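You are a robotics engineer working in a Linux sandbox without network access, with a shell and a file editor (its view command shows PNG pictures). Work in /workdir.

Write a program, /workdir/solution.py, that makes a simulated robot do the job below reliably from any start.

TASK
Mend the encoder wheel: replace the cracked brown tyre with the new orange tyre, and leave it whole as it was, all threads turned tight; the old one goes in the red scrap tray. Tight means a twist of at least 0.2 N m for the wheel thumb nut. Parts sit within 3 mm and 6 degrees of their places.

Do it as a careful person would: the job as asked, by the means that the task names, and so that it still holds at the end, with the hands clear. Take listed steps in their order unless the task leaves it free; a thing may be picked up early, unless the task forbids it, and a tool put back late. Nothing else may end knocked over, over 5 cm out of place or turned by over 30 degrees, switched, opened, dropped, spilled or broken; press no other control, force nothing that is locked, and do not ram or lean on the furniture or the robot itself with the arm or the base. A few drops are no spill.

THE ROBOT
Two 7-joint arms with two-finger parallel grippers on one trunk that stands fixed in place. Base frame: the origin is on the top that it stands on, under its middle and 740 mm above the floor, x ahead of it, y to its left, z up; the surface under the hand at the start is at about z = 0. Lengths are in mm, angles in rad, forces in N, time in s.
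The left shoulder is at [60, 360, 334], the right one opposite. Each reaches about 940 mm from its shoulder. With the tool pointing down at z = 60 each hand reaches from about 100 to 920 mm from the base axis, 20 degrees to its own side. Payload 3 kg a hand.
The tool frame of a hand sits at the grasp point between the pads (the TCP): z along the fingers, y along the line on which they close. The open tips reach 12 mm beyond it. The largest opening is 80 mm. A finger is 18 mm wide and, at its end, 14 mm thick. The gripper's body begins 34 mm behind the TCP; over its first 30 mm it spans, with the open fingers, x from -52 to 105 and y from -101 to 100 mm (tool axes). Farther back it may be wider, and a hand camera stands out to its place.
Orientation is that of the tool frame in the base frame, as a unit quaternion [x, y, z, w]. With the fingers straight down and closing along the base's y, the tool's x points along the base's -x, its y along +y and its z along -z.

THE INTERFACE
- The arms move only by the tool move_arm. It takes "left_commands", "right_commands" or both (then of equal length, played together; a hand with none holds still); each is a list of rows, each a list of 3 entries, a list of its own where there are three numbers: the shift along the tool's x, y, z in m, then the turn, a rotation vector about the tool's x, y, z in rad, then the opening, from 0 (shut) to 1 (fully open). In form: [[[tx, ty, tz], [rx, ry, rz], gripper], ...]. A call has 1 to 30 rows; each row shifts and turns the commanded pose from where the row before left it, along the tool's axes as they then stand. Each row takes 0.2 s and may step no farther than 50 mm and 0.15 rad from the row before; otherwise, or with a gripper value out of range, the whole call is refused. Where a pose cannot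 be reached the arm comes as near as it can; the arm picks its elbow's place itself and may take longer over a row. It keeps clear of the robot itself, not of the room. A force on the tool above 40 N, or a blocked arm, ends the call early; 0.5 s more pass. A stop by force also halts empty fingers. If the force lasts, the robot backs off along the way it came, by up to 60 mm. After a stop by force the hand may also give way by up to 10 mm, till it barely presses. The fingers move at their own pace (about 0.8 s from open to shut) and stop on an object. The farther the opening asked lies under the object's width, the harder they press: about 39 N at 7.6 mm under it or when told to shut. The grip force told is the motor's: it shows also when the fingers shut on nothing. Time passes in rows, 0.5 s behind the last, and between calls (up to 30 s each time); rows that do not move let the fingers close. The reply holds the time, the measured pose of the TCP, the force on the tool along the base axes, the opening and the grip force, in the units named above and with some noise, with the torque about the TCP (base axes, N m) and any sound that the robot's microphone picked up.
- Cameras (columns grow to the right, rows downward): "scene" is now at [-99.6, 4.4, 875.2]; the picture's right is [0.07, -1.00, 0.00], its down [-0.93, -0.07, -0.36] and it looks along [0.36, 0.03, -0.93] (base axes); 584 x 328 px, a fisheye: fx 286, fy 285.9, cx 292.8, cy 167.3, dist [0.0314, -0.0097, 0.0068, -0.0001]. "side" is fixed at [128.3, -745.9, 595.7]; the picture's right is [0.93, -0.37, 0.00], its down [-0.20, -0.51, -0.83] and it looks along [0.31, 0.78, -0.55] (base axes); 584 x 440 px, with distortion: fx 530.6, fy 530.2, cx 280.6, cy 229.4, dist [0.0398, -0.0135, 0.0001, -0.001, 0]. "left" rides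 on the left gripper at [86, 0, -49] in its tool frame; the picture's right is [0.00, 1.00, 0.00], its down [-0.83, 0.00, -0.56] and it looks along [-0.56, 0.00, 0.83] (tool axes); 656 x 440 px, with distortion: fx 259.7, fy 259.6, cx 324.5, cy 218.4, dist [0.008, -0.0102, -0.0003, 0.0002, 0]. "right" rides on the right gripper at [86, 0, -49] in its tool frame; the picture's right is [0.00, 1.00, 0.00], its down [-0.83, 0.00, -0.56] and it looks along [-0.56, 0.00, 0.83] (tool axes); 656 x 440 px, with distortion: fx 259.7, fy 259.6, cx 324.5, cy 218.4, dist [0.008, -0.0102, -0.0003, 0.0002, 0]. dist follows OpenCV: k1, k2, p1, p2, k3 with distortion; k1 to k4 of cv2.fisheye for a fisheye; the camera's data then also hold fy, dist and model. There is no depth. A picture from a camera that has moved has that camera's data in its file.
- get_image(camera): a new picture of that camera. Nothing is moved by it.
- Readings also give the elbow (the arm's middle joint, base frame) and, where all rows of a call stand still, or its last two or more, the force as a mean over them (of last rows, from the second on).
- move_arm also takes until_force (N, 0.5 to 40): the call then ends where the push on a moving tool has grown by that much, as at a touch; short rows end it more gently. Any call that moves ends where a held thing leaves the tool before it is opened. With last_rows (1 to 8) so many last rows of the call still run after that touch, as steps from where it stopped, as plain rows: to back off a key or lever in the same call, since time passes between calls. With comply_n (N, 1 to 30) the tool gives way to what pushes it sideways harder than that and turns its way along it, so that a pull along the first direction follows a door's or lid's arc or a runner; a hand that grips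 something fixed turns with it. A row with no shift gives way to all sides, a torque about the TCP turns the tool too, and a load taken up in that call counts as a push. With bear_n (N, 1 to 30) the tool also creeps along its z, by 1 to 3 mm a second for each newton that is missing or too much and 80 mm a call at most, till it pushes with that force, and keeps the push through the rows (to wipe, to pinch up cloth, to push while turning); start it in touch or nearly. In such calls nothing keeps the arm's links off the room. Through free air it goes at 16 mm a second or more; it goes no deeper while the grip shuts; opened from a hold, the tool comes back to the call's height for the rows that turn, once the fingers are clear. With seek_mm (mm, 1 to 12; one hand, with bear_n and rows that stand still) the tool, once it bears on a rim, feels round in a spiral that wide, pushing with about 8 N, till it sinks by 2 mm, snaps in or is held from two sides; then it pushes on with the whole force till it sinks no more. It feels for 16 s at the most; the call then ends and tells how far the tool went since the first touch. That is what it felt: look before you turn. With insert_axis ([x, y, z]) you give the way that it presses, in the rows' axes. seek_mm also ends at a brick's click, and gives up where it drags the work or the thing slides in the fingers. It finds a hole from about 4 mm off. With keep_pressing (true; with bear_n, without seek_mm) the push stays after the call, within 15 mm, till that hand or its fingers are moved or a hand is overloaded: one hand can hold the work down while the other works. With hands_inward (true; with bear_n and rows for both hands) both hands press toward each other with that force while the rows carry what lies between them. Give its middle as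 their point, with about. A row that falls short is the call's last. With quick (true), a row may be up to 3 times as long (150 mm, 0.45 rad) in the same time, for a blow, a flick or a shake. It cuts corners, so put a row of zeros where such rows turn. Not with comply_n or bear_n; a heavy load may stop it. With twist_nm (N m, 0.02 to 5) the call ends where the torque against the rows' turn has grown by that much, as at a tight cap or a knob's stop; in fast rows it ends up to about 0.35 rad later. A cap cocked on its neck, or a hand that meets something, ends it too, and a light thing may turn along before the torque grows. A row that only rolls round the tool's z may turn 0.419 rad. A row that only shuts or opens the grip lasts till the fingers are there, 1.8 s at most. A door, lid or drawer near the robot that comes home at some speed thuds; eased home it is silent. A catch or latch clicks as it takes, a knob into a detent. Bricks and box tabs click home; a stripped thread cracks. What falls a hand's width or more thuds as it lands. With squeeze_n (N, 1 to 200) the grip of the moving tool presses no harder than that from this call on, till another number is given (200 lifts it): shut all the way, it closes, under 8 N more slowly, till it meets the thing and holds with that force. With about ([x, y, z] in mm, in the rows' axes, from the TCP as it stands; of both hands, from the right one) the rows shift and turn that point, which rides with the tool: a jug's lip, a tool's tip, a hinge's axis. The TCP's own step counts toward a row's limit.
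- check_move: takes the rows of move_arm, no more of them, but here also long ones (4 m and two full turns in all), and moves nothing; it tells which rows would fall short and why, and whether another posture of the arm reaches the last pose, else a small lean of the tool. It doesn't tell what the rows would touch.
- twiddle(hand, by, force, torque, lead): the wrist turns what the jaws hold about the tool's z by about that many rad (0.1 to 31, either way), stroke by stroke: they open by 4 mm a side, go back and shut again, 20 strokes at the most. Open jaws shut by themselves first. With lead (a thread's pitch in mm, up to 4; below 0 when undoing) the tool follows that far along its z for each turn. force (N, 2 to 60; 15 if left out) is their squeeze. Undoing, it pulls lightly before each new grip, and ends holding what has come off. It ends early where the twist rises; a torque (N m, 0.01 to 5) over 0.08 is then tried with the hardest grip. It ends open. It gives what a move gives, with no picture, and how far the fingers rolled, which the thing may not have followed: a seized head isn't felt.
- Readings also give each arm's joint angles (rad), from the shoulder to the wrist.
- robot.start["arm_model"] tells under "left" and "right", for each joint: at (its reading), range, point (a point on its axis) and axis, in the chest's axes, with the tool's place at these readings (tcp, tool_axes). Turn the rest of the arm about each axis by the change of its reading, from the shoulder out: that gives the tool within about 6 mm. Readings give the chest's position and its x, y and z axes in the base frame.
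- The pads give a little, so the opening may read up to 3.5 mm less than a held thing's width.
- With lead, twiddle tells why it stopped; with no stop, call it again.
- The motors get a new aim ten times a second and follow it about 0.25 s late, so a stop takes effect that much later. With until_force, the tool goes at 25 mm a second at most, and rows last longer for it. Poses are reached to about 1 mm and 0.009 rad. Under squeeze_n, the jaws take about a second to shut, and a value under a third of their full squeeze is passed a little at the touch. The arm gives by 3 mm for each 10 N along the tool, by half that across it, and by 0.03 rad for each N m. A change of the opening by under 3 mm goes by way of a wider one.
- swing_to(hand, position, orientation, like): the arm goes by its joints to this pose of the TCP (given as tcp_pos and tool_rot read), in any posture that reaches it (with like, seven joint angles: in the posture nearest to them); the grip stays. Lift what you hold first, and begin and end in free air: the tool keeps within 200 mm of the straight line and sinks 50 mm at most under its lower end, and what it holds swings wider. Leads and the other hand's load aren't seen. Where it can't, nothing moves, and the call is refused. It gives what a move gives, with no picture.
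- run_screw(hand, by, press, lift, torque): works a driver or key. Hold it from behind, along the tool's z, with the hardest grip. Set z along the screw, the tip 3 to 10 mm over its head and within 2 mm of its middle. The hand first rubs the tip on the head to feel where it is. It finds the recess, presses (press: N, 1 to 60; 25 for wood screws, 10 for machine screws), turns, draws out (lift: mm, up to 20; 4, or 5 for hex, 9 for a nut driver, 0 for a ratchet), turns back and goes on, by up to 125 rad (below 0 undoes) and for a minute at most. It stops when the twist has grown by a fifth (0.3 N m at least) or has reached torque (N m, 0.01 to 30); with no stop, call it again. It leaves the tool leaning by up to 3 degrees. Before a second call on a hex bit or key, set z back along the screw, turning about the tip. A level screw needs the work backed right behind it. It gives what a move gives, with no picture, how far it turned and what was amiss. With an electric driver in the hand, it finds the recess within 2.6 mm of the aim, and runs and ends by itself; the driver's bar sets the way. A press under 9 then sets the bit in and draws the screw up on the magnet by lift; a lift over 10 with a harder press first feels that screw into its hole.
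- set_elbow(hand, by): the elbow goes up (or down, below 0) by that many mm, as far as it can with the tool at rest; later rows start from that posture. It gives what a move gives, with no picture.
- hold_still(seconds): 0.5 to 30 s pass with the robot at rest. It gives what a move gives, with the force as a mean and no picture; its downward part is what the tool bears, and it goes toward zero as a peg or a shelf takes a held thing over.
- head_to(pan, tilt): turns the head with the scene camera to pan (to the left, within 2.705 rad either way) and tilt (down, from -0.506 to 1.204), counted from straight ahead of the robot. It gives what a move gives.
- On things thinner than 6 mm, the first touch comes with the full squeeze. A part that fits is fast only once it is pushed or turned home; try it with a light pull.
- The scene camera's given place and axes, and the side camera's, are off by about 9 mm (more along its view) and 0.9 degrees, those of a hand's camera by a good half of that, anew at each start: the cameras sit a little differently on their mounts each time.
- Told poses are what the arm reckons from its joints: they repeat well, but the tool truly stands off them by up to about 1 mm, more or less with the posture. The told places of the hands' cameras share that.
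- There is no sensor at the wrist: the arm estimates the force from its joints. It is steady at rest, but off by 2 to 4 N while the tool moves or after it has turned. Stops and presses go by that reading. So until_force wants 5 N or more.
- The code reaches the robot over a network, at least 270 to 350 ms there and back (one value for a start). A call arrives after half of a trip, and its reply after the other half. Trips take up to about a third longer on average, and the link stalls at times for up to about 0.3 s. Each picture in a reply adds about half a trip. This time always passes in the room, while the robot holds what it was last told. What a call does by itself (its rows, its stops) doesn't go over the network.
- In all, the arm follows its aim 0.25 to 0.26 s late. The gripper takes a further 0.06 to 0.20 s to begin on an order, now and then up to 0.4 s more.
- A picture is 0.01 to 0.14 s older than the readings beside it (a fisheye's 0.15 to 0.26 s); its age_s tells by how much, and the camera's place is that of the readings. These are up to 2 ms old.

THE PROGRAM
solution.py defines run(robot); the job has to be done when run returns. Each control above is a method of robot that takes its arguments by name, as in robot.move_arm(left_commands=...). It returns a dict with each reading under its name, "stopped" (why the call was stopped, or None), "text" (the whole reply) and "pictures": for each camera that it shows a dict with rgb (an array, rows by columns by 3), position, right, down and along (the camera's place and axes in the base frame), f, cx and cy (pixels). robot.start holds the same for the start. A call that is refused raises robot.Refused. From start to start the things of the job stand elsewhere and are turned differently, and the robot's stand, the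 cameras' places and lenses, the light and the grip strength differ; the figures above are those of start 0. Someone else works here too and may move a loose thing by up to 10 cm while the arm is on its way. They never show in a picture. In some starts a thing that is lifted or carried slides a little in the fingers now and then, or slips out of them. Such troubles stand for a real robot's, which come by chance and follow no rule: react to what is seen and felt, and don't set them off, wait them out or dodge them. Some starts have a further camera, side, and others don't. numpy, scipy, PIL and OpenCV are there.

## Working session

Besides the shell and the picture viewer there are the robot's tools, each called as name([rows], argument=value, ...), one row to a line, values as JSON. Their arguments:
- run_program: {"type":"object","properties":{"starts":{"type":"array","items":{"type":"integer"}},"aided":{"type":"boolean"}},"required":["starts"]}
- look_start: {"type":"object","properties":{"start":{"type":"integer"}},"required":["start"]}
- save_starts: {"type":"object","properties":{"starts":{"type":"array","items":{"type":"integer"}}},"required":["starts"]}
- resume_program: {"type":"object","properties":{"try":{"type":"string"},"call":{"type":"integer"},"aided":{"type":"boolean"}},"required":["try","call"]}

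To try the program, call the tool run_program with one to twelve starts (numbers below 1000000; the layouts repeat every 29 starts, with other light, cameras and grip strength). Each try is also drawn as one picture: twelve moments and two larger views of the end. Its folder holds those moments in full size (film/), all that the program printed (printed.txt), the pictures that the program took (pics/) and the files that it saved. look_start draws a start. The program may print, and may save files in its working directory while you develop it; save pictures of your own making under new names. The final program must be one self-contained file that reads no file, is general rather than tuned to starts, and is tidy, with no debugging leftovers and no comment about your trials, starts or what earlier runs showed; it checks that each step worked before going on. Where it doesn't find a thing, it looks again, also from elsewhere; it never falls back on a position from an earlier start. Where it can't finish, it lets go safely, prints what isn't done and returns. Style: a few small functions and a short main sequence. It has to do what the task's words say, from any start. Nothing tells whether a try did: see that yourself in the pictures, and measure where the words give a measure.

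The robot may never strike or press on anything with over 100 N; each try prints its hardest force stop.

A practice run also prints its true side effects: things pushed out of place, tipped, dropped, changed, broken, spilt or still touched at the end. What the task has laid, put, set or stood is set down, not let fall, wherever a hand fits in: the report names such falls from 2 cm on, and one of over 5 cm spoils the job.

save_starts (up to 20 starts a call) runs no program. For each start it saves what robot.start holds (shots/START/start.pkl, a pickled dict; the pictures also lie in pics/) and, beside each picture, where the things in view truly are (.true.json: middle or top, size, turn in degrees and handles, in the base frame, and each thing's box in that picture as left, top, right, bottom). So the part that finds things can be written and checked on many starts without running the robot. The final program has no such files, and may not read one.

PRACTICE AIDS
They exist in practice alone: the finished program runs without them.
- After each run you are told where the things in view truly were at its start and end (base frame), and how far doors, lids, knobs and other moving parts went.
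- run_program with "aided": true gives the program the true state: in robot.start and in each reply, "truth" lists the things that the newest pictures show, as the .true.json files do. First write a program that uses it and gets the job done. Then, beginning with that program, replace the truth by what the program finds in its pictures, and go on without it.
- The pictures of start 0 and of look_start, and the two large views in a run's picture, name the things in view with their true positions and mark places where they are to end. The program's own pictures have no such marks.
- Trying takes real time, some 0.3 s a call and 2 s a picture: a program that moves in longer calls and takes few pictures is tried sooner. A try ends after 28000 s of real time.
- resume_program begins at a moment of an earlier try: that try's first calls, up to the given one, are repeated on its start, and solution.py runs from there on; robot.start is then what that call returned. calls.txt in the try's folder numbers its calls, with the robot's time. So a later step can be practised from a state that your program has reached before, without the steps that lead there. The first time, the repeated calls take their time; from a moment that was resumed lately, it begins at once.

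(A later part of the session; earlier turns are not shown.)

```bash
cd /workdir; cat dev/lg.sh; cat dev/build.sh; cat dev/debug.py; W=260 dev/lg.sh 050_start7 270 312 'mv|PRINT|swing|check'
```

```text
#!/bin/bash
# lg.sh run from to [pattern]
sed -e 's/stops so far: \([0-9]*\), the hardest at/S\1/' -e "s/{'by': //; s/'force': //; s/'torque': //; s/'lead': //; s/{'until_force': /uf/; s/{'squeeze_n': /sq/; s/move_arm/mv/; s/(right hand)//; s/(left hand)//; s/the force on the tool changed by.*/touch/; s/; the commanded pose is now the measured one//; s/\.0,/,/g; s/\.0\]/]/g; s/  */ /g" /workdir/runs/$1/log.txt | grep -v " pic " | awk -v a=$2 -v b=$3 '$1>=a && $1<=b' | grep -E "${4:-.}" | cut -c1-${W:-190}
#!/bin/bash
cd /workdir; cat src/[0-9]*.py "$@" > solution.py; python3 -c "import solution"; wc -l solution.py


# ================= development logging =================
import pickle as _pk, time as _time, traceback as _tb, sys as _sys
np.set_printoptions(suppress=True, precision=2, linewidth=200)
_N = {'thumb nut':'wheel thumb nut','side plate':'blue side plate','old tyre':'cracked brown tyre','new tyre':'new orange tyre'}
_S = {'truth': [], 'n': 0, 'clock': 0, 'fits': []}
_LOG = open('log.txt', 'w')
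def _log(*a):
    _LOG.write('%d %.0f ' % (_S['n'], _S['clock']) + ' '.join(str(x) for x in a) + '\n'); _LOG.flush()
import builtins as _b
def print(*a):
    _log('PRINT', *a); _b.print(_S['n'], *a)
class _R:
    def __init__(s, r): s.r = r; s.start = r.start; s.Refused = r.Refused
    def __getattr__(s, k):
        f = getattr(s.r, k)
        def g(**a):
            _S['n'] += 1
            rep = f(**a)
            _S['clock'] = rep.get('clock', _S['clock'])
            if k == 'get_image':
                _S['truth'] = rep.get('truth') or []; _S['pic'] = _S['n']
                for p in rep['pictures'].values(): p['_n'] = _S['n']; p['_cam'] = a['camera']; p['_truth'] = _S['truth']
                _log('pic', a['camera'])
            elif k == 'check_move':
                if 'every row' not in rep['text']: _log(k, rep['text'][:130])
            else:
                side = a.get('hand') or ('left' if 'left_commands' in a else 'right')
                R = Rotation.from_quat(rep[side + '_tool_rot'])
                extra = [l for l in rep['text'].split('\n') if not l.startswith(('left', 'right', 'chest', 'head', 'clock', 'mean'))]
                _log(k, side[0], len(a.get(side + '_commands', [])), {x: y for x, y in a.items() if 'comm' not in x and x != 'hand'} or '', rep[side + '_tcp_pos'], 'yaw %.2f' % heading(R), R.apply(UP)[:2], 'w', rep[side + '_gripper_width'], 'g', rep[side + '_grip_force'], 'F', rep[side + '_contact_force'], 'Tz', rep[side + '_torque'][2], 'j', np.array(rep[side + '_joint angles']).round(1), *extra)
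            return rep
        return g
_fit_part = fit_part
def fit_part(views, part, guess, *a, **k):
    lie, q = _fit_part(views, part, guess, *a, **k)
    v = views[-1] if isinstance(views, list) else views
    t = [t for t in v.picture['_truth'] if t['name'] == _N[part.name]]
    who = _sys._getframe(1).f_code.co_name + '<' + _sys._getframe(2).f_code.co_name
    _log('FIT', who, part.name, lie.centre, np.degrees(np.arcsin(lie.axis[:2])).round(), 'up' if lie.axis[2] > 0 else 'DOWN', 'q %.2f' % q, *(('TRUE', t[0]['centre'], t[0]['tilt'], t[0]['yaw'], 'err', (lie.centre - t[0]['centre']).round(1)) if t else ()))
    _S['fits'].append(dict(n=v.picture['_n'], cam=v.picture['_cam'], origin=v.origin, axes=v.axes, part=part.name, who=who, guess=tuple(guess), args=a, lie=tuple(lie), q=q, truth=t and t[0]))
    return lie, q
_fit_mount = fit_mount
def fit_mount(views, wheel, **k):
    r = _fit_mount(views, wheel, **k)
    _log('MOUNT', [v.picture['_n'] for v in views], wheel.origin, *((r[0][:3], r[0][3:] * 1000, r[1].origin, heading(r[1].turn), [len(find_bolts(v, r[1], 2)) for v in views], np.std(np.concatenate([bolt_misses(v, r[1], find_bolts(v, r[1], 2)) for v in views]))) if r else ('FAILED',)))
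    _S.setdefault('mounts', []).append(dict(n=[v.picture['_n'] for v in views], cam=views[0].picture['_cam'], mount=r and r[0], wheel=r and r[1].origin, yaw=r and heading(r[1].turn)))
    return r
_wheel_in = wheel_in
def wheel_in(view, wheel):
    r = _wheel_in(view, wheel); _log('AXIS', r); return r
_find_tray = find_tray
def find_tray(view):
    r = _find_tray(view); _log('TRAY', r and (r.origin, heading(r.turn)), [(t['centre'], t['yaw']) for t in view.picture['_truth'] if t['name'] == 'red scrap tray']); return r
_best_pose = best_pose
def best_pose(hand, choices, opening, points):
    t = _time.process_time(); r = _best_pose(hand, choices, opening, points)
    _log('POSE', _sys._getframe(1).f_code.co_name, hand.side, r.origin, 'yaw %.2f' % heading(r.turn), r.turn.apply(UP), 'clear %.0f strain %.0f cpu %.1f' % (clearance(r, opening, points), hand.strain(r), _time.process_time() - t)); return r
def _wrap(name):
    f = getattr(Job, name)
    def g(self, *a, **k):
        _log('>>>', name, *[x.name for x in a if isinstance(x, Part)]); return f(self, *a, **k)
    setattr(Job, name, g)
for _k in [k for k in vars(Job) if not k.startswith('_') and k not in ('seat', 'over_wheel', 'use', 'other_hand', 'seated', 'off_wheel', 'nut_gap', 'lookouts', 'wind_back', 'obstacles', 'in_the_open')]: _wrap(_k)
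_run = run
def run(robot):
    try:
        _run(_R(robot))
    except Exception:
        print(_tb.format_exc())
    _pk.dump({k: _S.get(k) for k in ('fits', 'mounts')}, open('fits.pkl', 'wb'))
270 507 mv l 30 [410.4, 539.7, 479] yaw -0.00 [ 0. -0.] w 65.1 g 0.1 F [-0.3, -0.8, -2.4] Tz -0.11 j [ 0.4 -0.7 -0.6 2.2 -0.4 1.5 -0.1]
271 509 mv l 7 [300.9, 619.2, 478.5] yaw 0.00 [-0. -0.] w 65.1 g 0.1 F [0.9, -0.4, -3.1] Tz -0.08 j [ 0.2 -0.9 -0.7 2.3 -0.5 1.7 -0.3]
272 513 mv l 14 [-209.3, 781.2, 480] yaw 1.40 [ 0. -0.] w 65.1 g 0.1 F [0.8, -3, -4.3] Tz -0.17 j [-0.4 -1. -1.1 1.8 -0.8 1.8 -0.1]
273 518 mv r 14 [299.1, -620.3, 479.9] yaw 0.00 [-0. 0.] w 52.9 g 0.2 F [-2.9, -1.2, 0.3] Tz -0.01 j [ 0.7 -1.3 -0.7 2.2 -0.8 2. 0.1]
274 520 mv r 1 [299.9, -619.3, 479.7] yaw 0.00 [-0. 0.] w 52.9 g 0.0 F [-1.9, -2.6, 0.1] Tz 0.06 j [ 0.8 -1.3 -0.7 2.2 -0.8 2. 0.1]
275 522 swing_to r 0 {'position': [335.34318742241584, -128.08163259443123, 460], 'like': [0.7, -0.7, 0, 2.3, 0, 1.5, 0.7], 'orientation': [0, 1, 0, 6.123233995736766e-17]} [334.9, -127.5, 460.1] yaw -0.00 [ 0. -0.] w 52.9 g 0.1 F [-1.5, -1.6, -0.3] Tz 0.04 j 
276 522 check_move right hand would fall short: row 7, 8 (row 7: the arm would meet the other arm; short by 82.0 mm and 0.0 rad; another posture of t
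277 522 check_move right hand would fall short: row 7, 8 (row 7: the arm would meet the other arm; short by 82.0 mm and 0.0 rad; another posture of t
278 522 check_move right hand would fall short: row 7, 8 (row 7: the arm would meet the other arm; short by 82.0 mm and 0.0 rad; another posture of t
279 522 check_move right hand would fall short: row 7, 8 (row 7: the arm would meet the other arm; short by 85.0 mm and 0.0 rad; another posture of t
280 522 check_move right hand would fall short: row 8, 9 (row 8: the arm would meet the other arm; short by 85.0 mm and 0.0 rad; another posture of t
281 522 check_move right hand would fall short: row 8, 9 (row 8: the arm would meet the other arm; short by 85.0 mm and 0.0 rad; another posture of t
284 528 mv r 14 [183.5, 178.5, 460.7] yaw 1.58 [ 0. -0.] w 52.9 g 0.1 F [1.2, -0.5, -0.6] Tz -0.05 j [ 1.1 -0. 0.3 1.8 0. 1.4 -0.2]
285 532 mv r 13 [182.6, 181.5, 150] yaw 1.57 [-0. 0.] w 52.9 g 0.1 F [1.4, -0.4, 0] Tz 0.04 j [ 1.1 0.3 0.2 2.2 -0.1 0.6 -0.1]
286 533 mv r 1 [183.6, 179.3, 150.1] yaw 1.57 [0. 0.01] w 52.9 g 0.0 F [1.2, -0.3, 0.2] Tz -0.02 j [ 1.1 0.3 0.2 2.2 -0.1 0.6 -0.1]
289 536 mv r 1 sq200} [183.5, 179.4, 150.1] yaw 1.57 [0. 0.01] w 72.9 g 0.1 F [1.1, -0.8, 0] Tz -0.04 j [ 1.1 0.3 0.2 2.2 -0.1 0.6 -0.1]
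291 539 mv r 5 [139.7, 181.9, 150.6] yaw 2.09 [-0.01 0. ] w 72.9 g 0.1 F [2.2, 0.7, -1.2] Tz 0.04 j [ 0.4 0.5 1. 2.2 -0.6 0.8 -0.3]
292 540 mv r 4 [139.5, 181.7, 61.1] yaw 2.09 [ 0. -0.01] w 72.9 g 0.0 F [1.8, -0.6, 0.3] Tz -0.03 j [ 0.6 0.7 0.8 2.2 -0.8 0.6 -0.1]
294 543 mv r 7 uf7} [138.9, 182.8, 36.9] yaw 2.08 [0. 0.] w 72.9 g 0.1 F [0.1, -0.7, -0.1] Tz -0.01 j [ 0.7 0.7 0.7 2.1 -0.9 0.6 -0.1]
296 546 mv r 6 uf7} [139.1, 183.1, 14.6] yaw 2.09 [0. 0.] w 72.9 g 0.1 F [0.6, 1.1, 0.8] Tz 0.07 j [ 0.7 0.8 0.7 2.1 -0.9 0.6 -0.1]
297 548 mv r 1 sq200} [139.2, 183.1, 14.6] yaw 2.09 [0. 0.] w 54.0 g 47.5 F [0.4, 1.2, 0.7] Tz 0.06 j [ 0.7 0.8 0.7 2.1 -0.9 0.6 -0.1]
298 550 mv r 6 [138.7, 182.6, 33.8] yaw 2.09 [0. 0.] w 54.0 g 46.3 F [0.8, 1.3, 0.1] Tz 0.01 j [ 0.7 0.7 0.7 2.1 -0.9 0.6 -0.1]
299 553 mv r 10 [139.2, 182.6, 131.1] yaw 2.09 [0. 0.] w 54.0 g 47.4 F [0.9, 1.1, -0.6] Tz -0.02 j [ 0.5 0.5 0.9 2.2 -0.7 0.7 -0.2]
300 554 mv r 2 [139.1, 182.7, 131] yaw 2.09 [0. 0.] w 54.0 g 46.5 F [1.6, 1.1, -1.2] Tz -0.02 j [ 0.5 0.5 0.9 2.2 -0.7 0.7 -0.2]
301 555 mv r 2 [139.1, 182.8, 131.1] yaw 2.09 [0. 0.] w 54.0 g 46.6 F [1.5, 1, -0.9] Tz -0.03 j [ 0.5 0.5 0.9 2.2 -0.7 0.7 -0.2]
301 555 PRINT Trouble: the right hand did not get to [139. 183. 150.]: out of reach
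302 556 mv r 2 [139.1, 182.8, 131.1] yaw 2.09 [0. 0.] w 54.0 g 47.6 F [1.4, 0.6, -1.2] Tz -0.03 j [ 0.5 0.5 0.9 2.2 -0.7 0.7 -0.2]
303 557 mv r 2 [139.1, 182.7, 131] yaw 2.09 [0. 0.] w 54.0 g 46.3 F [1.2, 0.7, -1.4] Tz -0.02 j [ 0.5 0.5 0.9 2.2 -0.7 0.7 -0.2]
304 558 mv r 2 [139.1, 182.7, 131] yaw 2.09 [0. 0.] w 54.0 g 46.9 F [1.3, 0.5, -1.4] Tz 0.0 j [ 0.5 0.5 0.9 2.2 -0.7 0.7 -0.2]
304 558 PRINT Trouble: the right hand did not get to [139. 183. 150.]: out of reach
305 559 mv r 2 [139.1, 182.8, 131.1] yaw 2.09 [0. 0.] w 54.0 g 46.5 F [1.2, 0.8, -1.4] Tz 0.01 j [ 0.5 0.5 0.9 2.2 -0.7 0.7 -0.2]
306 560 mv r 2 [139.1, 182.8, 131.1] yaw 2.09 [0. 0.] w 54.0 g 46.8 F [1, 0.9, -1.7] Tz 0.0 j [ 0.5 0.5 0.9 2.2 -0.7 0.7 -0.2]
307 561 mv r 2 [139.1, 182.7, 131] yaw 2.09 [0. 0.] w 54.0 g 47.0 F [0.7, 0.9, -1.5] Tz 0.0 j [ 0.5 0.5 0.9 2.2 -0.7 0.7 -0.2]
307 561 PRINT Trouble: the right hand did not get to [139. 183. 150.]: out of reach
308 562 mv r 2 [139.1, 182.7, 131] yaw 2.09 [0. 0.] w 54.0 g 46.7 F [0.9, 1.2, -1.4] Tz 0.03 j [ 0.5 0.5 0.9 2.2 -0.7 0.7 -0.2]
309 563 mv r 2 [139.1, 182.8, 131.1] yaw 2.09 [0. 0.] w 54.0 g 47.0 F [0.8, 1.2, -1.4] Tz 0.04 j [ 0.5 0.5 0.9 2.2 -0.7 0.7 -0.2]
310 564 mv r 2 [139.1, 182.8, 131.1] yaw 2.09 [0. 0.] w 54.0 g 46.6 F [0.9, 1.1, -1.5] Tz 0.02 j [ 0.5 0.5 0.9 2.2 -0.7 0.7 -0.2]
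310 564 PRINT Trouble: the right hand did not get to [139. 183. 150.]: out of reach
311 565 mv r 2 [139.1, 182.8, 131.1] yaw 2.09 [0. 0.] w 54.0 g 47.1 F [0.8, 1, -1.5] Tz 0.04 j [ 0.5 0.5 0.9 2.2 -0.7 0.7 -0.2]
312 566 mv r 2 [139.1, 182.7, 131] yaw 2.09 [0. 0.] w 54.0 g 47.3 F [0.9, 1.1, -1.3] Tz 0.02 j [ 0.5 0.5 0.9 2.2 -0.7 0.7 -0.2]
```

```bash
cd /workdir; cat src/1_vision.py
```

```text
"""Change the tyre of the encoder wheel.

The scene camera finds things roughly. A hand camera, calibrated on the four bolts of the wheel's
base, measures each part by its rims, on the bench and in the fingers. Units: mm, rad, N, N m.
"""
from collections import namedtuple
from contextlib import suppress
from functools import cached_property
from itertools import product

import cv2
import numpy as np
from scipy import ndimage
from scipy.optimize import least_squares
from scipy.spatial.transform import Rotation

AHEAD, LEFT, UP = np.eye(3)
FLAT = np.array([1.0, 1.0, 0.0])

# drums: (radius, bottom, top) from the part's middle; the last drum is the one to grip.
# grip: height of the TCP over that drum's middle. seat: height of the part's middle on the wheel.
# entry: height of the hub or stud that its bore goes over. least: quality of fit that counts as seen.
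Part = namedtuple("Part", "name colour drums bore grip seat entry least")
NUT = Part("thumb nut", "steel", ((8.0, -7.5, -2.5), (13.2, -2.5, 7.5)), 4.0, 3.8, 105.5, 110.0, 0.36)
PLATE = Part("side plate", "blue", ((23.7, -7.0, -3.0), (14.75, -3.0, 7.0)), 4.3, 8.3, 91.0, 110.0, 0.35)
OLD_TYRE = Part("old tyre", "brown", ((27.5, -8.0, 8.0),), 17.0, 5.5, 76.0, 84.0, 0.23)
NEW_TYRE = Part("new tyre", "orange", ((27.5, -8.0, 8.0),), 17.0, 5.5, 76.0, 84.0, 0.34)
BOLTS = np.array([(x, y, 10.0) for x in (-32.0, 32.0) for y in (-62.0, 62.0)])
WASHER_RADIUS = 7.0
THREAD_PITCH, THREAD_LENGTH, TIGHT = 1.25, 7.5, 0.2
TRAY_SIZE = np.array([110.0, 130.0, 28.0])
MAT_COLOUR = np.float32([0.38, 0.47, 0.41])
PLAIN_BROWN = np.float32([0.24, 0.14, 0.05])

Lie = namedtuple("Lie", "centre axis")
Frame = namedtuple("Frame", "origin turn")


def yawed(angle):
    return Rotation.from_euler("z", angle)


def placed(frame, points):
    """Points given in a frame, in base axes."""
    return frame.origin + frame.turn.apply(points)


def unit(vectors):
    return vectors / (np.linalg.norm(vectors, axis=-1, keepdims=True) + 1e-9)


def across(axis):
    """Two directions square to an axis."""
    return np.linalg.svd(axis[None])[2][1:]


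def apart(a, b):
    """Level distance between points."""
    return np.linalg.norm((a - b)[..., :2], axis=-1)


def tilt(lie):
    return np.arccos(np.clip(lie.axis[2], -1, 1))


def underside(part, axis):
    """How far the part reaches below its middle."""
    return max(radius * np.hypot(*axis[:2]) - level * axis[2] for radius, *levels in part.drums for level in levels)


def grid(centre, half_x, half_y, cell):
    """Level grid of points round a centre."""
    x, y = np.mgrid[-half_x:half_x + cell / 2:cell, -half_y:half_y + cell / 2:cell]
    return centre + np.stack([x, y, 0 * x], axis=-1)


CELL = 2.0
BENCH = grid(np.array([290.0, 0.0, 0.0]), 370, 600, CELL)


# ---------------------------------------------------------------- pictures

def sample(image, pixels):
    """Values of an image at an array of pixels; zero outside it."""
    table = pixels.astype(np.float32).reshape(len(pixels), -1, 2)
    return cv2.remap(image, table, None, cv2.INTER_LINEAR).reshape(pixels.shape[:-1] + image.shape[2:])


def greenness(rgb):
    return 1 - (rgb[..., 0] + rgb[..., 2] + 0.04) / (2 * rgb[..., 1] + 0.04)


class View:
    """A picture, balanced on the green mat. mount corrects the camera's told place and axes."""

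    def __init__(self, picture, mount):
        self.picture, self.blurs = picture, {}
        self.remount(mount)
        rgb = picture["rgb"].astype(np.float32) / 255
        soft = cv2.GaussianBlur(rgb, (0, 0), 3)
        lit = soft[soft[..., 1] > min(0.2, soft[..., 1].max() / 2)]
        mat = lit[greenness(lit) > np.percentile(greenness(lit), 90) - 0.04]
        self.rgb = rgb * MAT_COLOUR / np.median(mat, axis=0)

    def remount(self, mount):
        axes = np.column_stack([self.picture[key] for key in ("right", "down", "along")])
        self.origin = self.picture["position"] + axes @ mount[:3]
        self.axes = axes @ Rotation.from_rotvec(mount[3:]).as_matrix()

    def project(self, points):
        lens, k = self.picture, self.picture.get("dist", np.zeros(5))
        local = (points - self.origin) @ self.axes
        depth = np.maximum(local[..., 2], 0.4 * np.hypot(local[..., 0], local[..., 1]) + 1e-6)
        x, y = local[..., 0] / depth, local[..., 1] / depth
        r2 = x * x + y * y + 1e-12
        if lens.get("model") == "fisheye":
            t2 = np.arctan(np.sqrt(r2)) ** 2
            gain = np.sqrt(t2 / r2) * (1 + t2 * (k[0] + t2 * (k[1] + t2 * (k[2] + t2 * k[3]))))
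            u, v = x * gain, y * gain
        else:
            gain = 1 + r2 * (k[0] + r2 * (k[1] + r2 * k[4])) + 2 * (k[2] * y + k[3] * x)
            u, v = x * gain + k[3] * r2, y * gain + k[2] * r2
        return np.stack([lens["f"] * u + lens["cx"], lens.get("fy", lens["f"]) * v + lens["cy"]], -1)

    @cached_property
    def masks(self):
        soft = cv2.GaussianBlur(self.rgb, (0, 0), 0.7)
        hue, strength, value = cv2.split(cv2.cvtColor(soft, cv2.COLOR_RGB2HSV))
        green = greenness(cv2.GaussianBlur(self.rgb, (0, 0), 1.2))
        masks = {
            "mat": (green > 0.08) & (hue > 85) & (hue < 180) & (value > 0.27),
            "blue": (hue > 195) & (hue < 235) & (strength > 0.38) & (value > 0.17),
            "red": ((hue < 12) | (hue > 340)) & (strength > 0.35) & (value > 0.2),
            "orange": (hue > 15) & (hue < 36) & (strength > 0.55) & (value > 0.24),
            "brown": (hue > 17) & (hue < 65) & (strength > 0.28),
            "steel": (green < 0.09) & (strength < 0.27) & (value > 0.2),
        }
        return {name: mask.astype(np.float32) for name, mask in masks.items()}

    def shows(self, colour, points):
        return sample(self.masks[colour], self.project(points))

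    def surrounds(self, colour, part, lie):
        """The share of a colour in a ring round the part."""
        spokes = yawed(np.linspace(0, 2 * np.pi, 32)[:, None]).apply(AHEAD)[:, :2] @ across(lie.centre - self.origin)
        return self.shows(colour, lie.centre + (max(part.drums)[0] + 10) * spokes).mean()

    def blurred(self, colour, sigma):
        """The picture, without the old tyre's pattern and with a colour's mask as a fourth channel."""
        if (colour, sigma) not in self.blurs:
            plain = np.where(self.masks[colour][..., None] * (colour == "brown"), PLAIN_BROWN, self.rgb)
            self.blurs[colour, sigma] = cv2.GaussianBlur(np.dstack([plain, self.masks[colour]]), (0, 0), sigma)
        return self.blurs[colour, sigma]

    def outline(self, rings):
        """(pixels, their normals) of rings of points."""
        pixels = self.project(rings)
        along = unit(np.roll(pixels, 1, axis=-2) - np.roll(pixels, -1, axis=-2))
        return pixels, along[..., ::-1] * (1, -1)


# ---------------------------------------------------------------- finding things

def spot_filter(image, inner, outer, margin, strictness=1):
    """How much a ring or disc stands out from a band round it; radii in cells."""
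    size = int(outer + 2 * margin) + 1
    radius = np.hypot(*np.mgrid[-size:size + 1, -size:size + 1])
    spot = (radius >= inner) & (radius <= outer)
    band = (radius > outer + margin) & (radius <= outer + 2 * margin)
    return cv2.filter2D(image, -1, spot / spot.sum() - strictness * band / band.sum())


def likeness(view, part, points):
    """For a level grid of points: how much the colours there look like the part."""
    radii = np.array([part.bore, max(part.drums)[0], 8]) / CELL
    return spot_filter(view.shows(part.colour, points), *radii, strictness=2 if part is NUT else 1)


def peaks(scores, points, least):
    """The points where the scores peak, best first."""
    top = (scores > least) & (scores == ndimage.maximum_filter(scores, 25))
    found = []
    for point in points[top][np.argsort(-scores[top])]:
        if all(apart(point, other) > 25 for other in found):
            found.append(point)
    return found


def broad(view, points):
    """For a level grid of points: which lie off the mat, or behind a thing much larger than the parts."""
    bench = ndimage.uniform_filter(view.shows("mat", points) + view.shows("red", points), int(30 / CELL))
    return ndimage.grey_opening(bench < 0.5, int(140 / CELL))


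def sightings(view, part):
    """The places on the bench where the colours look like the part, likeliest first."""
    points = BENCH + 12 * UP
    return peaks(likeness(view, part, points) * ~ndimage.minimum_filter(broad(view, points), 15), points, 0.25)


def find_tray(view):
    """Frame of the red tray, with y along its long side, or None."""
    points = BENCH + TRAY_SIZE[2] * UP
    red = (view.shows("red", points) > 0.5).astype(np.uint8)
    outlines = cv2.findContours(cv2.morphologyEx(red, cv2.MORPH_OPEN, np.ones((3, 3))),
                                cv2.RETR_EXTERNAL, cv2.CHAIN_APPROX_SIMPLE)[0]
    for outline in sorted(outlines, key=cv2.contourArea, reverse=True)[:3]:
        corners = cv2.boxPoints(cv2.minAreaRect(outline))[:, ::-1] * CELL + points[0, 0, :2]
        sides = sorted(np.diff(corners[:3], axis=0), key=np.linalg.norm)
        if np.all(np.abs(np.linalg.norm(sides, axis=1) - TRAY_SIZE[:2]) < 25):
            return Frame(np.append(corners.mean(axis=0), 0), yawed(np.arctan2(-sides[1][0], sides[1][1])))
    return None


def washer_map(view, points, cell):
    """For a level grid of points: how much each looks like a bright washer on the dark base."""
    light = sample(view.rgb.min(axis=2), view.project(points))
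    ground = ndimage.grey_opening(ndimage.gaussian_filter(light, 1 / cell), int(18 / cell))
    bright = np.clip((light / (ground + 0.03) - 1.3) / 0.7, 0, 1)
    return spot_filter(bright, 0, WASHER_RADIUS / cell, 2 / cell)


def find_wheel(view):
    """Rough frame of the wheel's base, from its pattern of bolts and its blue plate, or None."""
    points = BENCH + BOLTS[0, 2] * UP
    washers = ndimage.gaussian_filter(ndimage.maximum_filter(washer_map(view, points, CELL), 4), 1)
    plate = ndimage.maximum_filter(likeness(view, PLATE, BENCH + PLATE.seat * UP), 9)
    cells = np.argwhere(plate > 0.15)
    best, frame = 0.25, None
    for yaw in np.radians(np.arange(-90, 90, 2)) if len(cells) else ():
        offsets = yawed(yaw).apply(BOLTS)[:, None, :2] / CELL
        scores = ndimage.map_coordinates(washers, (cells + offsets).T, order=1)
        scores = np.sort(scores, axis=1)[:, :3].mean(axis=1)
        if scores.max() > best:
            best, frame = scores.max(), Frame(BENCH[tuple(cells[scores.argmax()])], yawed(yaw))
    return frame


def find_bolts(view, wheel, within):
    """[(bolt in the base's frame, its pixel)] for the bolts seen within so many mm of their places."""
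    found, cell = [], 0.25
    for bolt in BOLTS:
        place = placed(wheel, bolt)
        points = grid(place, within + 16, within + 16, cell)
        scores = washer_map(view, points, cell) * (apart(points, place) < within + 2)
        if scores.max() > 0.6:
            weights = np.maximum(scores - 0.8 * scores.max(), 0)
            found.append((bolt, view.project(np.tensordot(weights, points) / weights.sum())))
    return found


def find_nut(view, wheel):
    """Like find_bolts, for the thumb nut on its seat: a mark near the camera."""
    seat = NUT.seat * UP
    lie, quality = fit_part(view, NUT, Lie(wheel.origin + seat, UP), (4 * AHEAD, 4 * LEFT), crowd=15)
    return [(seat, view.project(lie.centre))] if quality > NUT.least else []


def bolt_misses(view, wheel, bolts):
    return [miss for bolt, pixel in bolts for miss in view.project(placed(wheel, bolt)) - pixel]


def fit_mount(views, wheel, with_nut):
    """(mount of a hand camera, frame of the wheel) that explain the bolts in these views, or None."""
    def unpack(x):
        for view in views:
            view.remount(x[:6])
        return Frame(np.append(x[6:8], 0), yawed(x[8]))

    def misses(x):
        frame = unpack(x)
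        pixels = [miss for view, bolts in zip(views, seen) for miss in bolt_misses(view, frame, bolts)]
        return np.r_[pixels, x[:3] / 40, x[3:6] / 0.05]

    x = np.r_[np.zeros(6), wheel.origin[:2], wheel.turn.as_rotvec()[2]]
    for within in (16, 6, 2):
        seen = [find_bolts(view, unpack(x), within) for view in views]
        if sum(map(len, seen)) < 2 * len(views):
            return None
        if with_nut and within < 8:
            seen = [bolts + 3 * find_nut(view, unpack(x)) for view, bolts in zip(views, seen)]
        result = least_squares(misses, x, loss="soft_l1", f_scale=0.3, x_scale="jac")
        x = result.x
    return (x[:6], unpack(x)) if np.median(np.abs(result.fun)) < 0.5 else None


def wheel_in(view, wheel):
    """Where the wheel's axis stands by this view's bolts, which cancels the error of the arm's posture."""
    bolts = find_bolts(view, wheel, 3)

    def misses(shift):
        return np.r_[bolt_misses(view, Frame(wheel.origin + shift, wheel.turn), bolts), 0.3 * shift]

    return wheel.origin + least_squares(misses, np.zeros(3), loss="soft_l1", f_scale=0.3).x


def rims(view, part, centres, axes, count):
    """For many guesses of how a part lies: (a ring on its face, [(a rim, which of its points show)])."""
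    eye = view.origin - centres
    height = np.sum(eye * axes, axis=1, keepdims=True)
    toward = unit(eye - height * axes)
    reach = np.sum(eye * toward, axis=1, keepdims=True)
    angles = np.linspace(0, 2 * np.pi, count, endpoint=False)
    cos, sin = np.cos(angles), np.sin(angles)
    spokes = cos[:, None] * toward[:, None] + sin[:, None] * np.cross(axes, toward)[:, None]

    def ring(radius, level):
        return (centres + level * axes)[:, None] + radius * spokes

    bore = ring(part.bore, np.where(height > 0, part.drums[-1][2], part.drums[0][1]))
    found = [(bore, np.ones(bore.shape[:2], bool))]
    for drum, (end, facing) in product(part.drums, ((1, -1), (2, 1))):
        radius, level = drum[0], drum[end]
        seen = (facing * (height - level) > 0) | (reach * cos > radius)
        for other in set(part.drums) - {drum}:
            for cut in np.linspace(other[1] + 0.1, other[2] - 0.1, 3):
                t = (cut - level) / (height - level + 1e-6)
                passing = np.hypot((1 - t) * radius * cos + t * reach, (1 - t) * radius * sin)
                seen &= (t < 0) | (passing > other[0])
        found.append((ring(radius, level), seen))
    radius, bottom, top = part.drums[-1]
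    return ring(0.4 * part.bore + 0.6 * radius, np.where(height > 0, top, bottom)), found


def edge_support(view, part, edges, foreign):
    """For each guess and rim: (how many points lie on edges, how many show); foreign weighs edges of other colours."""
    rings, seen = (np.stack(column, axis=1) for column in zip(*edges))
    pixels, normals = view.outline(rings)
    image, along = view.blurred(part.colour, 1.1), normals[..., ::-1] * (1, -1)
    a, b, c, d = (sample(image, pixels + 1.8 * way) for way in (normals, -normals, along, -along))
    weights = np.float32([1, 1, 1, 0 if part is NUT else 0.02])
    step, slip = np.sqrt((a - b) ** 2 @ weights), np.sqrt((c - d) ** 2 @ weights)
    edge = np.maximum(step - 0.7 * slip, 0) / (step + 0.08) * np.minimum(foreign + np.maximum(a, b)[..., 3], 1)
    return (seen * edge).sum(axis=2), seen.sum(axis=2)


def agreement(view, part, centres, axes):
    """For many guesses: from 0 to 1, how well the part's colour fills its face and edges follow its rims."""
    face, edges = rims(view, part, centres, axes, 32)
    found, shown = edge_support(view, part, edges, foreign=0.3)
    widest = 1 + 2 * part.drums.index(max(part.drums)) + np.arange(2)
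    outer, bore = found[:, widest].sum(axis=1) / shown[:, widest].sum(axis=1), found[:, 0] / shown[:, 0]
    whole = found.sum(axis=1) / np.sqrt(100 * shown.sum(axis=1))
    filled = view.shows(part.colour, face).mean(axis=1)
    facing = np.abs(np.sum(unit(view.origin - centres) * axes, axis=1))
    doubts = [0.15 + filled, 0.4 + 1.7 * facing, 1.2 * outer / (whole + 0.01), 0.4 + 1.5 * bore]
    return whole * np.minimum(doubts, 1).prod(axis=0)


def agreement_on_rim(view, part, centres, axes):
    """Like agreement, for a shiny part that stands on its rim: its faces mirror the mat, and only its back is grey."""
    found, shown = edge_support(view, part, rims(view, part, centres, axes, 32)[1], foreign=1.0)
    (radius, bottom, top), angles = part.drums[-1], np.linspace(-1, 1, 7)[:, None, None]
    back = centres + radius * (np.cos(angles) * UP + np.sin(angles) * np.cross(axes, UP))
    within, beside = (np.mean([view.shows(part.colour, back + level * axes) for level in levels], axis=(0, 1))
                      for levels in ((bottom + 2, top - 2), (-top - 4, top + 4)))
    return found.sum(axis=1) / np.sqrt(80 * shown.sum(axis=1)) * (within - beside)


def sharpen(view, part, lies, x):
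    """Improve the numbers x of a lie till its rims run along the nearest edges."""
    offsets = np.arange(-3, 3.01, 0.1)

    def rings(x):
        return map(np.vstack, zip(*rims(view, part, *lies(x[None]), 90)[1]))

    def misses(x):
        off = np.sum((view.project(next(rings(x)))[seen] - pixels) * normals, axis=1) - edge
        return np.r_[weight * off, 0.3 * x]

    for reach in (2.5, 1.5, 1.5):
        points, seen = rings(x)
        pixels, normals = (values[seen] for values in view.outline(points))
        a, b = (sample(view.blurred(part.colour, 0.7), pixels[:, None] + (offsets[:, None] + side) * normals[:, None])
                for side in (0.5, -0.5))
        steps = ndimage.gaussian_filter1d(np.linalg.norm((a - b)[..., :3], axis=-1), 4)
        steps *= (steps > np.roll(steps, 1, 1)) & (steps > np.roll(steps, -1, 1)) & (np.abs(offsets) < 2.9)
        steps *= np.exp(-(offsets / reach) ** 2 / 2)
        edge, weight = offsets[steps.argmax(axis=1)], np.minimum(steps.max(axis=1) / 0.04, 1)
        x = least_squares(misses, x, loss="cauchy", f_scale=0.3 * reach, xtol=1e-3).x
    return x


def fit_part(view, part, guess, shifts, tilts=(), crowd=50, judge=agreement):
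    """(lie, quality) of the part, searched by evolution within the given shifts and tilts of a guess."""
    moves = np.array([np.r_[s, 0, 0, 0] for s in shifts] + [np.r_[0, 0, 0, t] for t in tilts])

    def lies(x):
        return guess.centre + x @ moves[:, :3], Rotation.from_rotvec(x @ moves[:, 3:]).apply(guess.axis)

    rng = np.random.default_rng(0)
    x = rng.uniform(-1, 1, (20 * crowd, len(moves))) * rng.uniform(0.2, 1, (20 * crowd, 1))
    scores = judge(view, part, *lies(x))
    for _ in range(8 * len(moves)):
        best = np.argsort(-scores)[:crowd]
        a, b, c = x[rng.choice(best, (3, 2 * crowd))]
        fresh = np.clip(a + rng.uniform(0.2, 0.8, (2 * crowd, 1)) * (b - c), -1, 1)
        x, scores = np.vstack([x[best], fresh]), np.r_[scores[best], judge(view, part, *lies(fresh))]
    return Lie(*lies(np.clip(sharpen(view, part, lies, x[scores.argmax()]), -1.2, 1.2))), scores.max()


def fit_any_way(view, part, centre, within, axes):
    """(lie, quality) of the part near a point: flat, either way up, unless it fits much better near one of the axes."""
    two_sided, shifts = len(part.drums) > 1, within * np.eye(3)
    fits = [fit_part(view, part, Lie(centre, axis), shifts) for axis in (UP, -UP)[:1 + two_sided]]
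    for axis in axes:
        lie, quality = fit_part(view, part, Lie(centre, axis), shifts, 0.7 * across(axis))
        fits.append((lie if two_sided or lie.axis[2] > 0 else Lie(lie.centre, -lie.axis), 0.8 * quality))
    if part is NUT:
        standing = Lie(centre * FLAT + underside(part, AHEAD) * UP, AHEAD)
        lie, quality = fit_part(view, part, standing, shifts[:2], [np.pi * UP], crowd=100, judge=agreement_on_rim)
        fits.append((lie, quality * (view.surrounds("mat", part, lie) > 0.75)))
    return max(fits, key=lambda fit: fit[1])


def lie_near(view, part, guess):
    """How the part lies near a guess; the guess stands if only its colour shows there. None if it is gone."""
    lie, quality = fit_any_way(view, part, guess.centre, 10, [guess.axis])
    if quality > 0.8 * part.least:
        return lie
    face, _ = rims(view, part, guess.centre[None], guess.axis[None], 32)
    return guess if view.shows(part.colour, face).mean() > 0.7 else None


def doubt(view, part, lie):
    """What speaks against a fit: more grey round the nut, a plain old tyre or a mottled new one."""
    if part is NUT:
        return max(view.surrounds(part.colour, part, lie) - 0.2, 0)
    face, _ = rims(view, part, lie.centre[None], lie.axis[None], 32)
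    light = np.log(sample(view.blurred("orange", 0.7), view.project(face))[..., 0] + 0.06)
    plain = np.median(np.abs(np.diff(light, 2))) < 0.1 or view.shows("orange", face).mean() > 0.8
    return float(part is (OLD_TYRE if plain else NEW_TYRE))


def lie_among(view, part, places):
    """How the part lies at the first place that shows it clearly, or else at the best; None if at none."""
    axes = (UP, AHEAD, LEFT, -UP, -AHEAD, -LEFT)[:3 * len(part.drums)]
    best, found = part.least, None
    for place in places:
        lie, quality = fit_any_way(view, part, place, 14, axes)
        quality -= doubt(view, part, lie)
        if quality > best:
            best, found = quality, lie
        if best > 1.4 * part.least:
            break
    return found
```

```bash
cd /workdir; grep -h "move_arm l" runs/04[6-9]_*/log.txt runs/050_*/log.txt | grep -E "\[-2[01][0-9]\.[0-9], 7[78][0-9]\.[0-9], 4[78]" | sed 's/.* j //' | sed 's/\].*/]/' | sort | uniq -c | sort -rn | head -40; echo; grep -h "move_arm r" runs/04[6-9]_*/log.txt runs/050_*/log.txt | grep -E "\[-2[01][0-9]\.[0-9], -7[78][0-9]\.[0-9], 4[78]" | sed 's/.* j //' | sed 's/\].*/]/' | sort | uniq -c | sort -rn | head -40
```

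```text
     34 [-0.5 -0.9 -1.1  1.8 -0.8  1.8 -0.1]
     17 [-0.5 -0.9 -1.1  1.8 -0.8  1.7 -0.1]
     15 [-0.4 -1.  -1.1  1.8 -0.8  1.8 -0.1]
     11 [-0.7 -0.6 -1.1  1.9 -0.5  1.6 -0.3]
     10 [-0.8 -0.5 -1.1  1.9 -0.5  1.5 -0.4]
      9 [-0.8 -0.5 -1.   1.9 -0.4  1.5 -0.4]
      7 [-0.8 -0.5 -1.1  1.9 -0.4  1.5 -0.4]
      6 [-0.6 -0.7 -1.1  1.9 -0.6  1.6 -0.3]
      5 [-0.5 -0.9 -1.1  1.9 -0.8  1.7 -0.1]
      3 [-1.  -0.4 -1.   1.9 -0.3  1.5 -0.5]
      3 [-0.8 -0.6 -1.1  1.9 -0.5  1.5 -0.4]
      3 [-0.7 -0.7 -1.1  1.9 -0.6  1.6 -0.3]
      3 [-0.6 -0.8 -1.1  1.9 -0.7  1.7 -0.2]
      3 [-0.6 -0.7 -1.1  1.9 -0.6  1.6 -0.2]
      3 [-0.5 -0.9 -1.1  1.9 -0.8  1.8 -0.1]
      3 [-0.4 -1.1 -1.   1.8 -0.9  1.9 -0. ]
      2 [-0.8 -0.6 -1.1  1.9 -0.5  1.6 -0.4]
      2 [-0.4 -1.  -1.1  1.8 -0.9  1.8 -0.1]
      2 [-0.3 -1.1 -1.   1.8 -0.9  1.9 -0. ]
      2 [-0.1 -1.4 -0.9  1.8 -1.2  2.2  0.1]
      1 [-1.1 -0.3 -0.9  1.9 -0.3  1.5 -0.5]
      1 [-1.  -0.4 -0.9  1.9 -0.3  1.5 -0.5]
      1 [-0.9 -0.4 -1.   1.9 -0.4  1.5 -0.5]
      1 [-0.8 -0.6 -1.1  1.9 -0.5  1.6 -0.3]
      1 [-0.8 -0.6 -1.1  1.9 -0.5  1.5 -0.3]
      1 [-0.7 -0.6 -1.1  1.9 -0.6  1.6 -0.3]
      1 [-0.5 -0.9 -1.1  1.8 -0.8  1.7 -0.2]
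      1 [-0.5 -0.8 -1.1  1.9 -0.7  1.7 -0.2]
      1 [-0.5 -0.8 -1.1  1.8 -0.7  1.7 -0.2]
      1 [-0.4 -0.9 -1.1  1.8 -0.8  1.8 -0.1]

     16 [-0.6 -0.8 -1.1  1.9 -0.7  1.7 -0.2]
     13 [-0.5 -0.8 -1.1  1.9 -0.7  1.7 -0.2]
     12 [-0.7 -0.6 -1.1  1.9 -0.5  1.6 -0.3]
     12 [-0.5 -0.9 -1.1  1.8 -0.8  1.8 -0.1]
     11 [-0.8 -0.5 -1.1  1.9 -0.5  1.5 -0.4]
      9 [-0.8 -0.5 -1.1  1.9 -0.4  1.5 -0.4]
      9 [-0.5 -0.9 -1.1  1.8 -0.8  1.7 -0.1]
      8 [-0.6 -0.7 -1.1  1.9 -0.6  1.6 -0.2]
      7 [-0.4 -1.  -1.1  1.8 -0.9  1.8 -0.1]
      6 [-0.4 -1.  -1.1  1.8 -0.8  1.8 -0.1]
      4 [-0.8 -0.6 -1.1  1.9 -0.5  1.6 -0.3]
      4 [-0.8 -0.6 -1.1  1.9 -0.5  1.5 -0.3]
      4 [-0.7 -0.6 -1.1  1.9 -0.6  1.6 -0.3]
      4 [-0.6 -0.7 -1.1  1.9 -0.6  1.6 -0.3]
      4 [-0.5 -0.8 -1.1  1.8 -0.7  1.7 -0.2]
      4 [-0.4 -1.1 -1.   1.8 -0.9  1.9 -0. ]
      3 [-0.8 -0.6 -1.1  1.9 -0.5  1.5 -0.4]
      3 [-0.7 -0.7 -1.1  1.9 -0.6  1.6 -0.3]
      3 [-0.5 -0.9 -1.1  1.8 -0.7  1.7 -0.2]
      2 [-1.3 -0.3 -0.8  1.9 -0.2  1.4 -0.6]
      2 [-1.2 -0.3 -0.8  1.9 -0.2  1.5 -0.6]
      2 [-1.  -0.4 -0.9  1.9 -0.3  1.5 -0.5]
      2 [-0.8 -0.6 -1.1  1.9 -0.5  1.6 -0.4]
      2 [-0.8 -0.5 -1.   1.9 -0.4  1.5 -0.4]
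      2 [-0.4 -1.  -1.   1.8 -0.9  1.9 -0. ]
      2 [-0.4 -0.9 -1.1  1.8 -0.8  1.8 -0.1]
      2 [-0.3 -1.1 -1.   1.8 -1.   1.9 -0. ]
      2 [-0.1 -1.4 -0.9  1.8 -1.2  2.2  0.1]
      1 [-2.9  1.7  2.6  1.7 -1.6  2.6  0.2]
      1 [-1.4 -0.2 -0.6  1.9 -0.1  1.4 -0.6]
      1 [-0.9 -0.5 -1.   1.9 -0.4  1.5 -0.4]
      1 [-0.9 -0.4 -1.   1.9 -0.4  1.5 -0.4]
      1 [-0.8 -0.5 -1.   1.9 -0.5  1.5 -0.4]
      1 [-0.6 -0.7 -1.1  1.9 -0.7  1.7 -0.2]
      1 [-0.6 -0.7 -1.1  1.9 -0.7  1.6 -0.2]
      1 [-0.5 -0.9 -1.1  1.9 -0.8  1.7 -0.1]
      1 [-0.5 -0.9 -1.1  1.9 -0.7  1.7 -0.2]
      1 [-0.5 -0.9 -1.1  1.8 -0.7  1.7 -0.1]
      1 [-0.4 -1.  -1.1  1.8 -0.9  1.9 -0.1]
      1 [-0.4 -1.  -1.1  1.8 -0.9  1.8 -0. ]
```

```bash
cd /workdir; ls runs/050_start7 runs/050_start7/film; W=220 dev/lg.sh 050_start7 262 272 'mv|PRINT|swing|check'; ls dev
```

```text
runs/050_start7:
calls.txt
film
film.png
fits.pkl
log.txt
pics
printed.txt
solution.py

runs/050_start7/film:
00_0s.png
01_25s.png
02_46s.png
03_89s.png
04_114s.png
05_144s.png
06_179s.png
07_223s.png
08_281s.png
09_423s.png
10_522s.png
11_617s.png
262 493 mv l 4 [319, -284.2, 149.9] yaw -0.00 [0.01 0. ] w 65.1 g 0.0 F [1.1, -0.2, -2.5] Tz -0.23 j [ 1. 0.7 0.2 1.6 -0.2 0.9 1.3]
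269 500 mv l 14 [319.4, -284, 480] yaw 0.00 [0.01 0. ] w 65.1 g 0.1 F [-0.2, 0.1, -1.4] Tz -0.18 j [ 1.1 0.6 0.2 0.9 -0.1 1.7 1.2]
270 507 mv l 30 [410.4, 539.7, 479] yaw -0.00 [ 0. -0.] w 65.1 g 0.1 F [-0.3, -0.8, -2.4] Tz -0.11 j [ 0.4 -0.7 -0.6 2.2 -0.4 1.5 -0.1]
271 509 mv l 7 [300.9, 619.2, 478.5] yaw 0.00 [-0. -0.] w 65.1 g 0.1 F [0.9, -0.4, -3.1] Tz -0.08 j [ 0.2 -0.9 -0.7 2.3 -0.5 1.7 -0.3]
272 513 mv l 14 [-209.3, 781.2, 480] yaw 1.40 [ 0. -0.] w 65.1 g 0.1 F [0.8, -3, -4.3] Tz -0.17 j [-0.4 -1. -1.1 1.8 -0.8 1.8 -0.1]
a.png
arc.py
b.png
b1.py
b2.py
b3.py
b4.py
base.py
build.sh
c.png
c1.py
c2.py
c3.py
c4.py
col.py
debug.py
drops.py
e1.py
e10.py
e11.py
e12.py
e13.py
e14.py
e2.py
e3.py
e4.py
e5.py
e6.py
e7.py
e8.py
e9.py
ed.py
final_035.py
fl.py
geo.py
lg.sh
list.py
m0.npy
mont.py
n1.py
n2.py
n3.py
n4.pkl
n4.py
n5.py
n6.pkl
n6.py
n7.py
n8.py
n9.py
nuts.pkl
onrim.py
ov.py
pr.sh
rim.py
sp.py
sp2.py
t1.py
t2.py
t3.py
t4.py
t5.py
t6.py
tw.py
tw2.py
tw3.py
tyres.pkl
x1.py
x2.py
```

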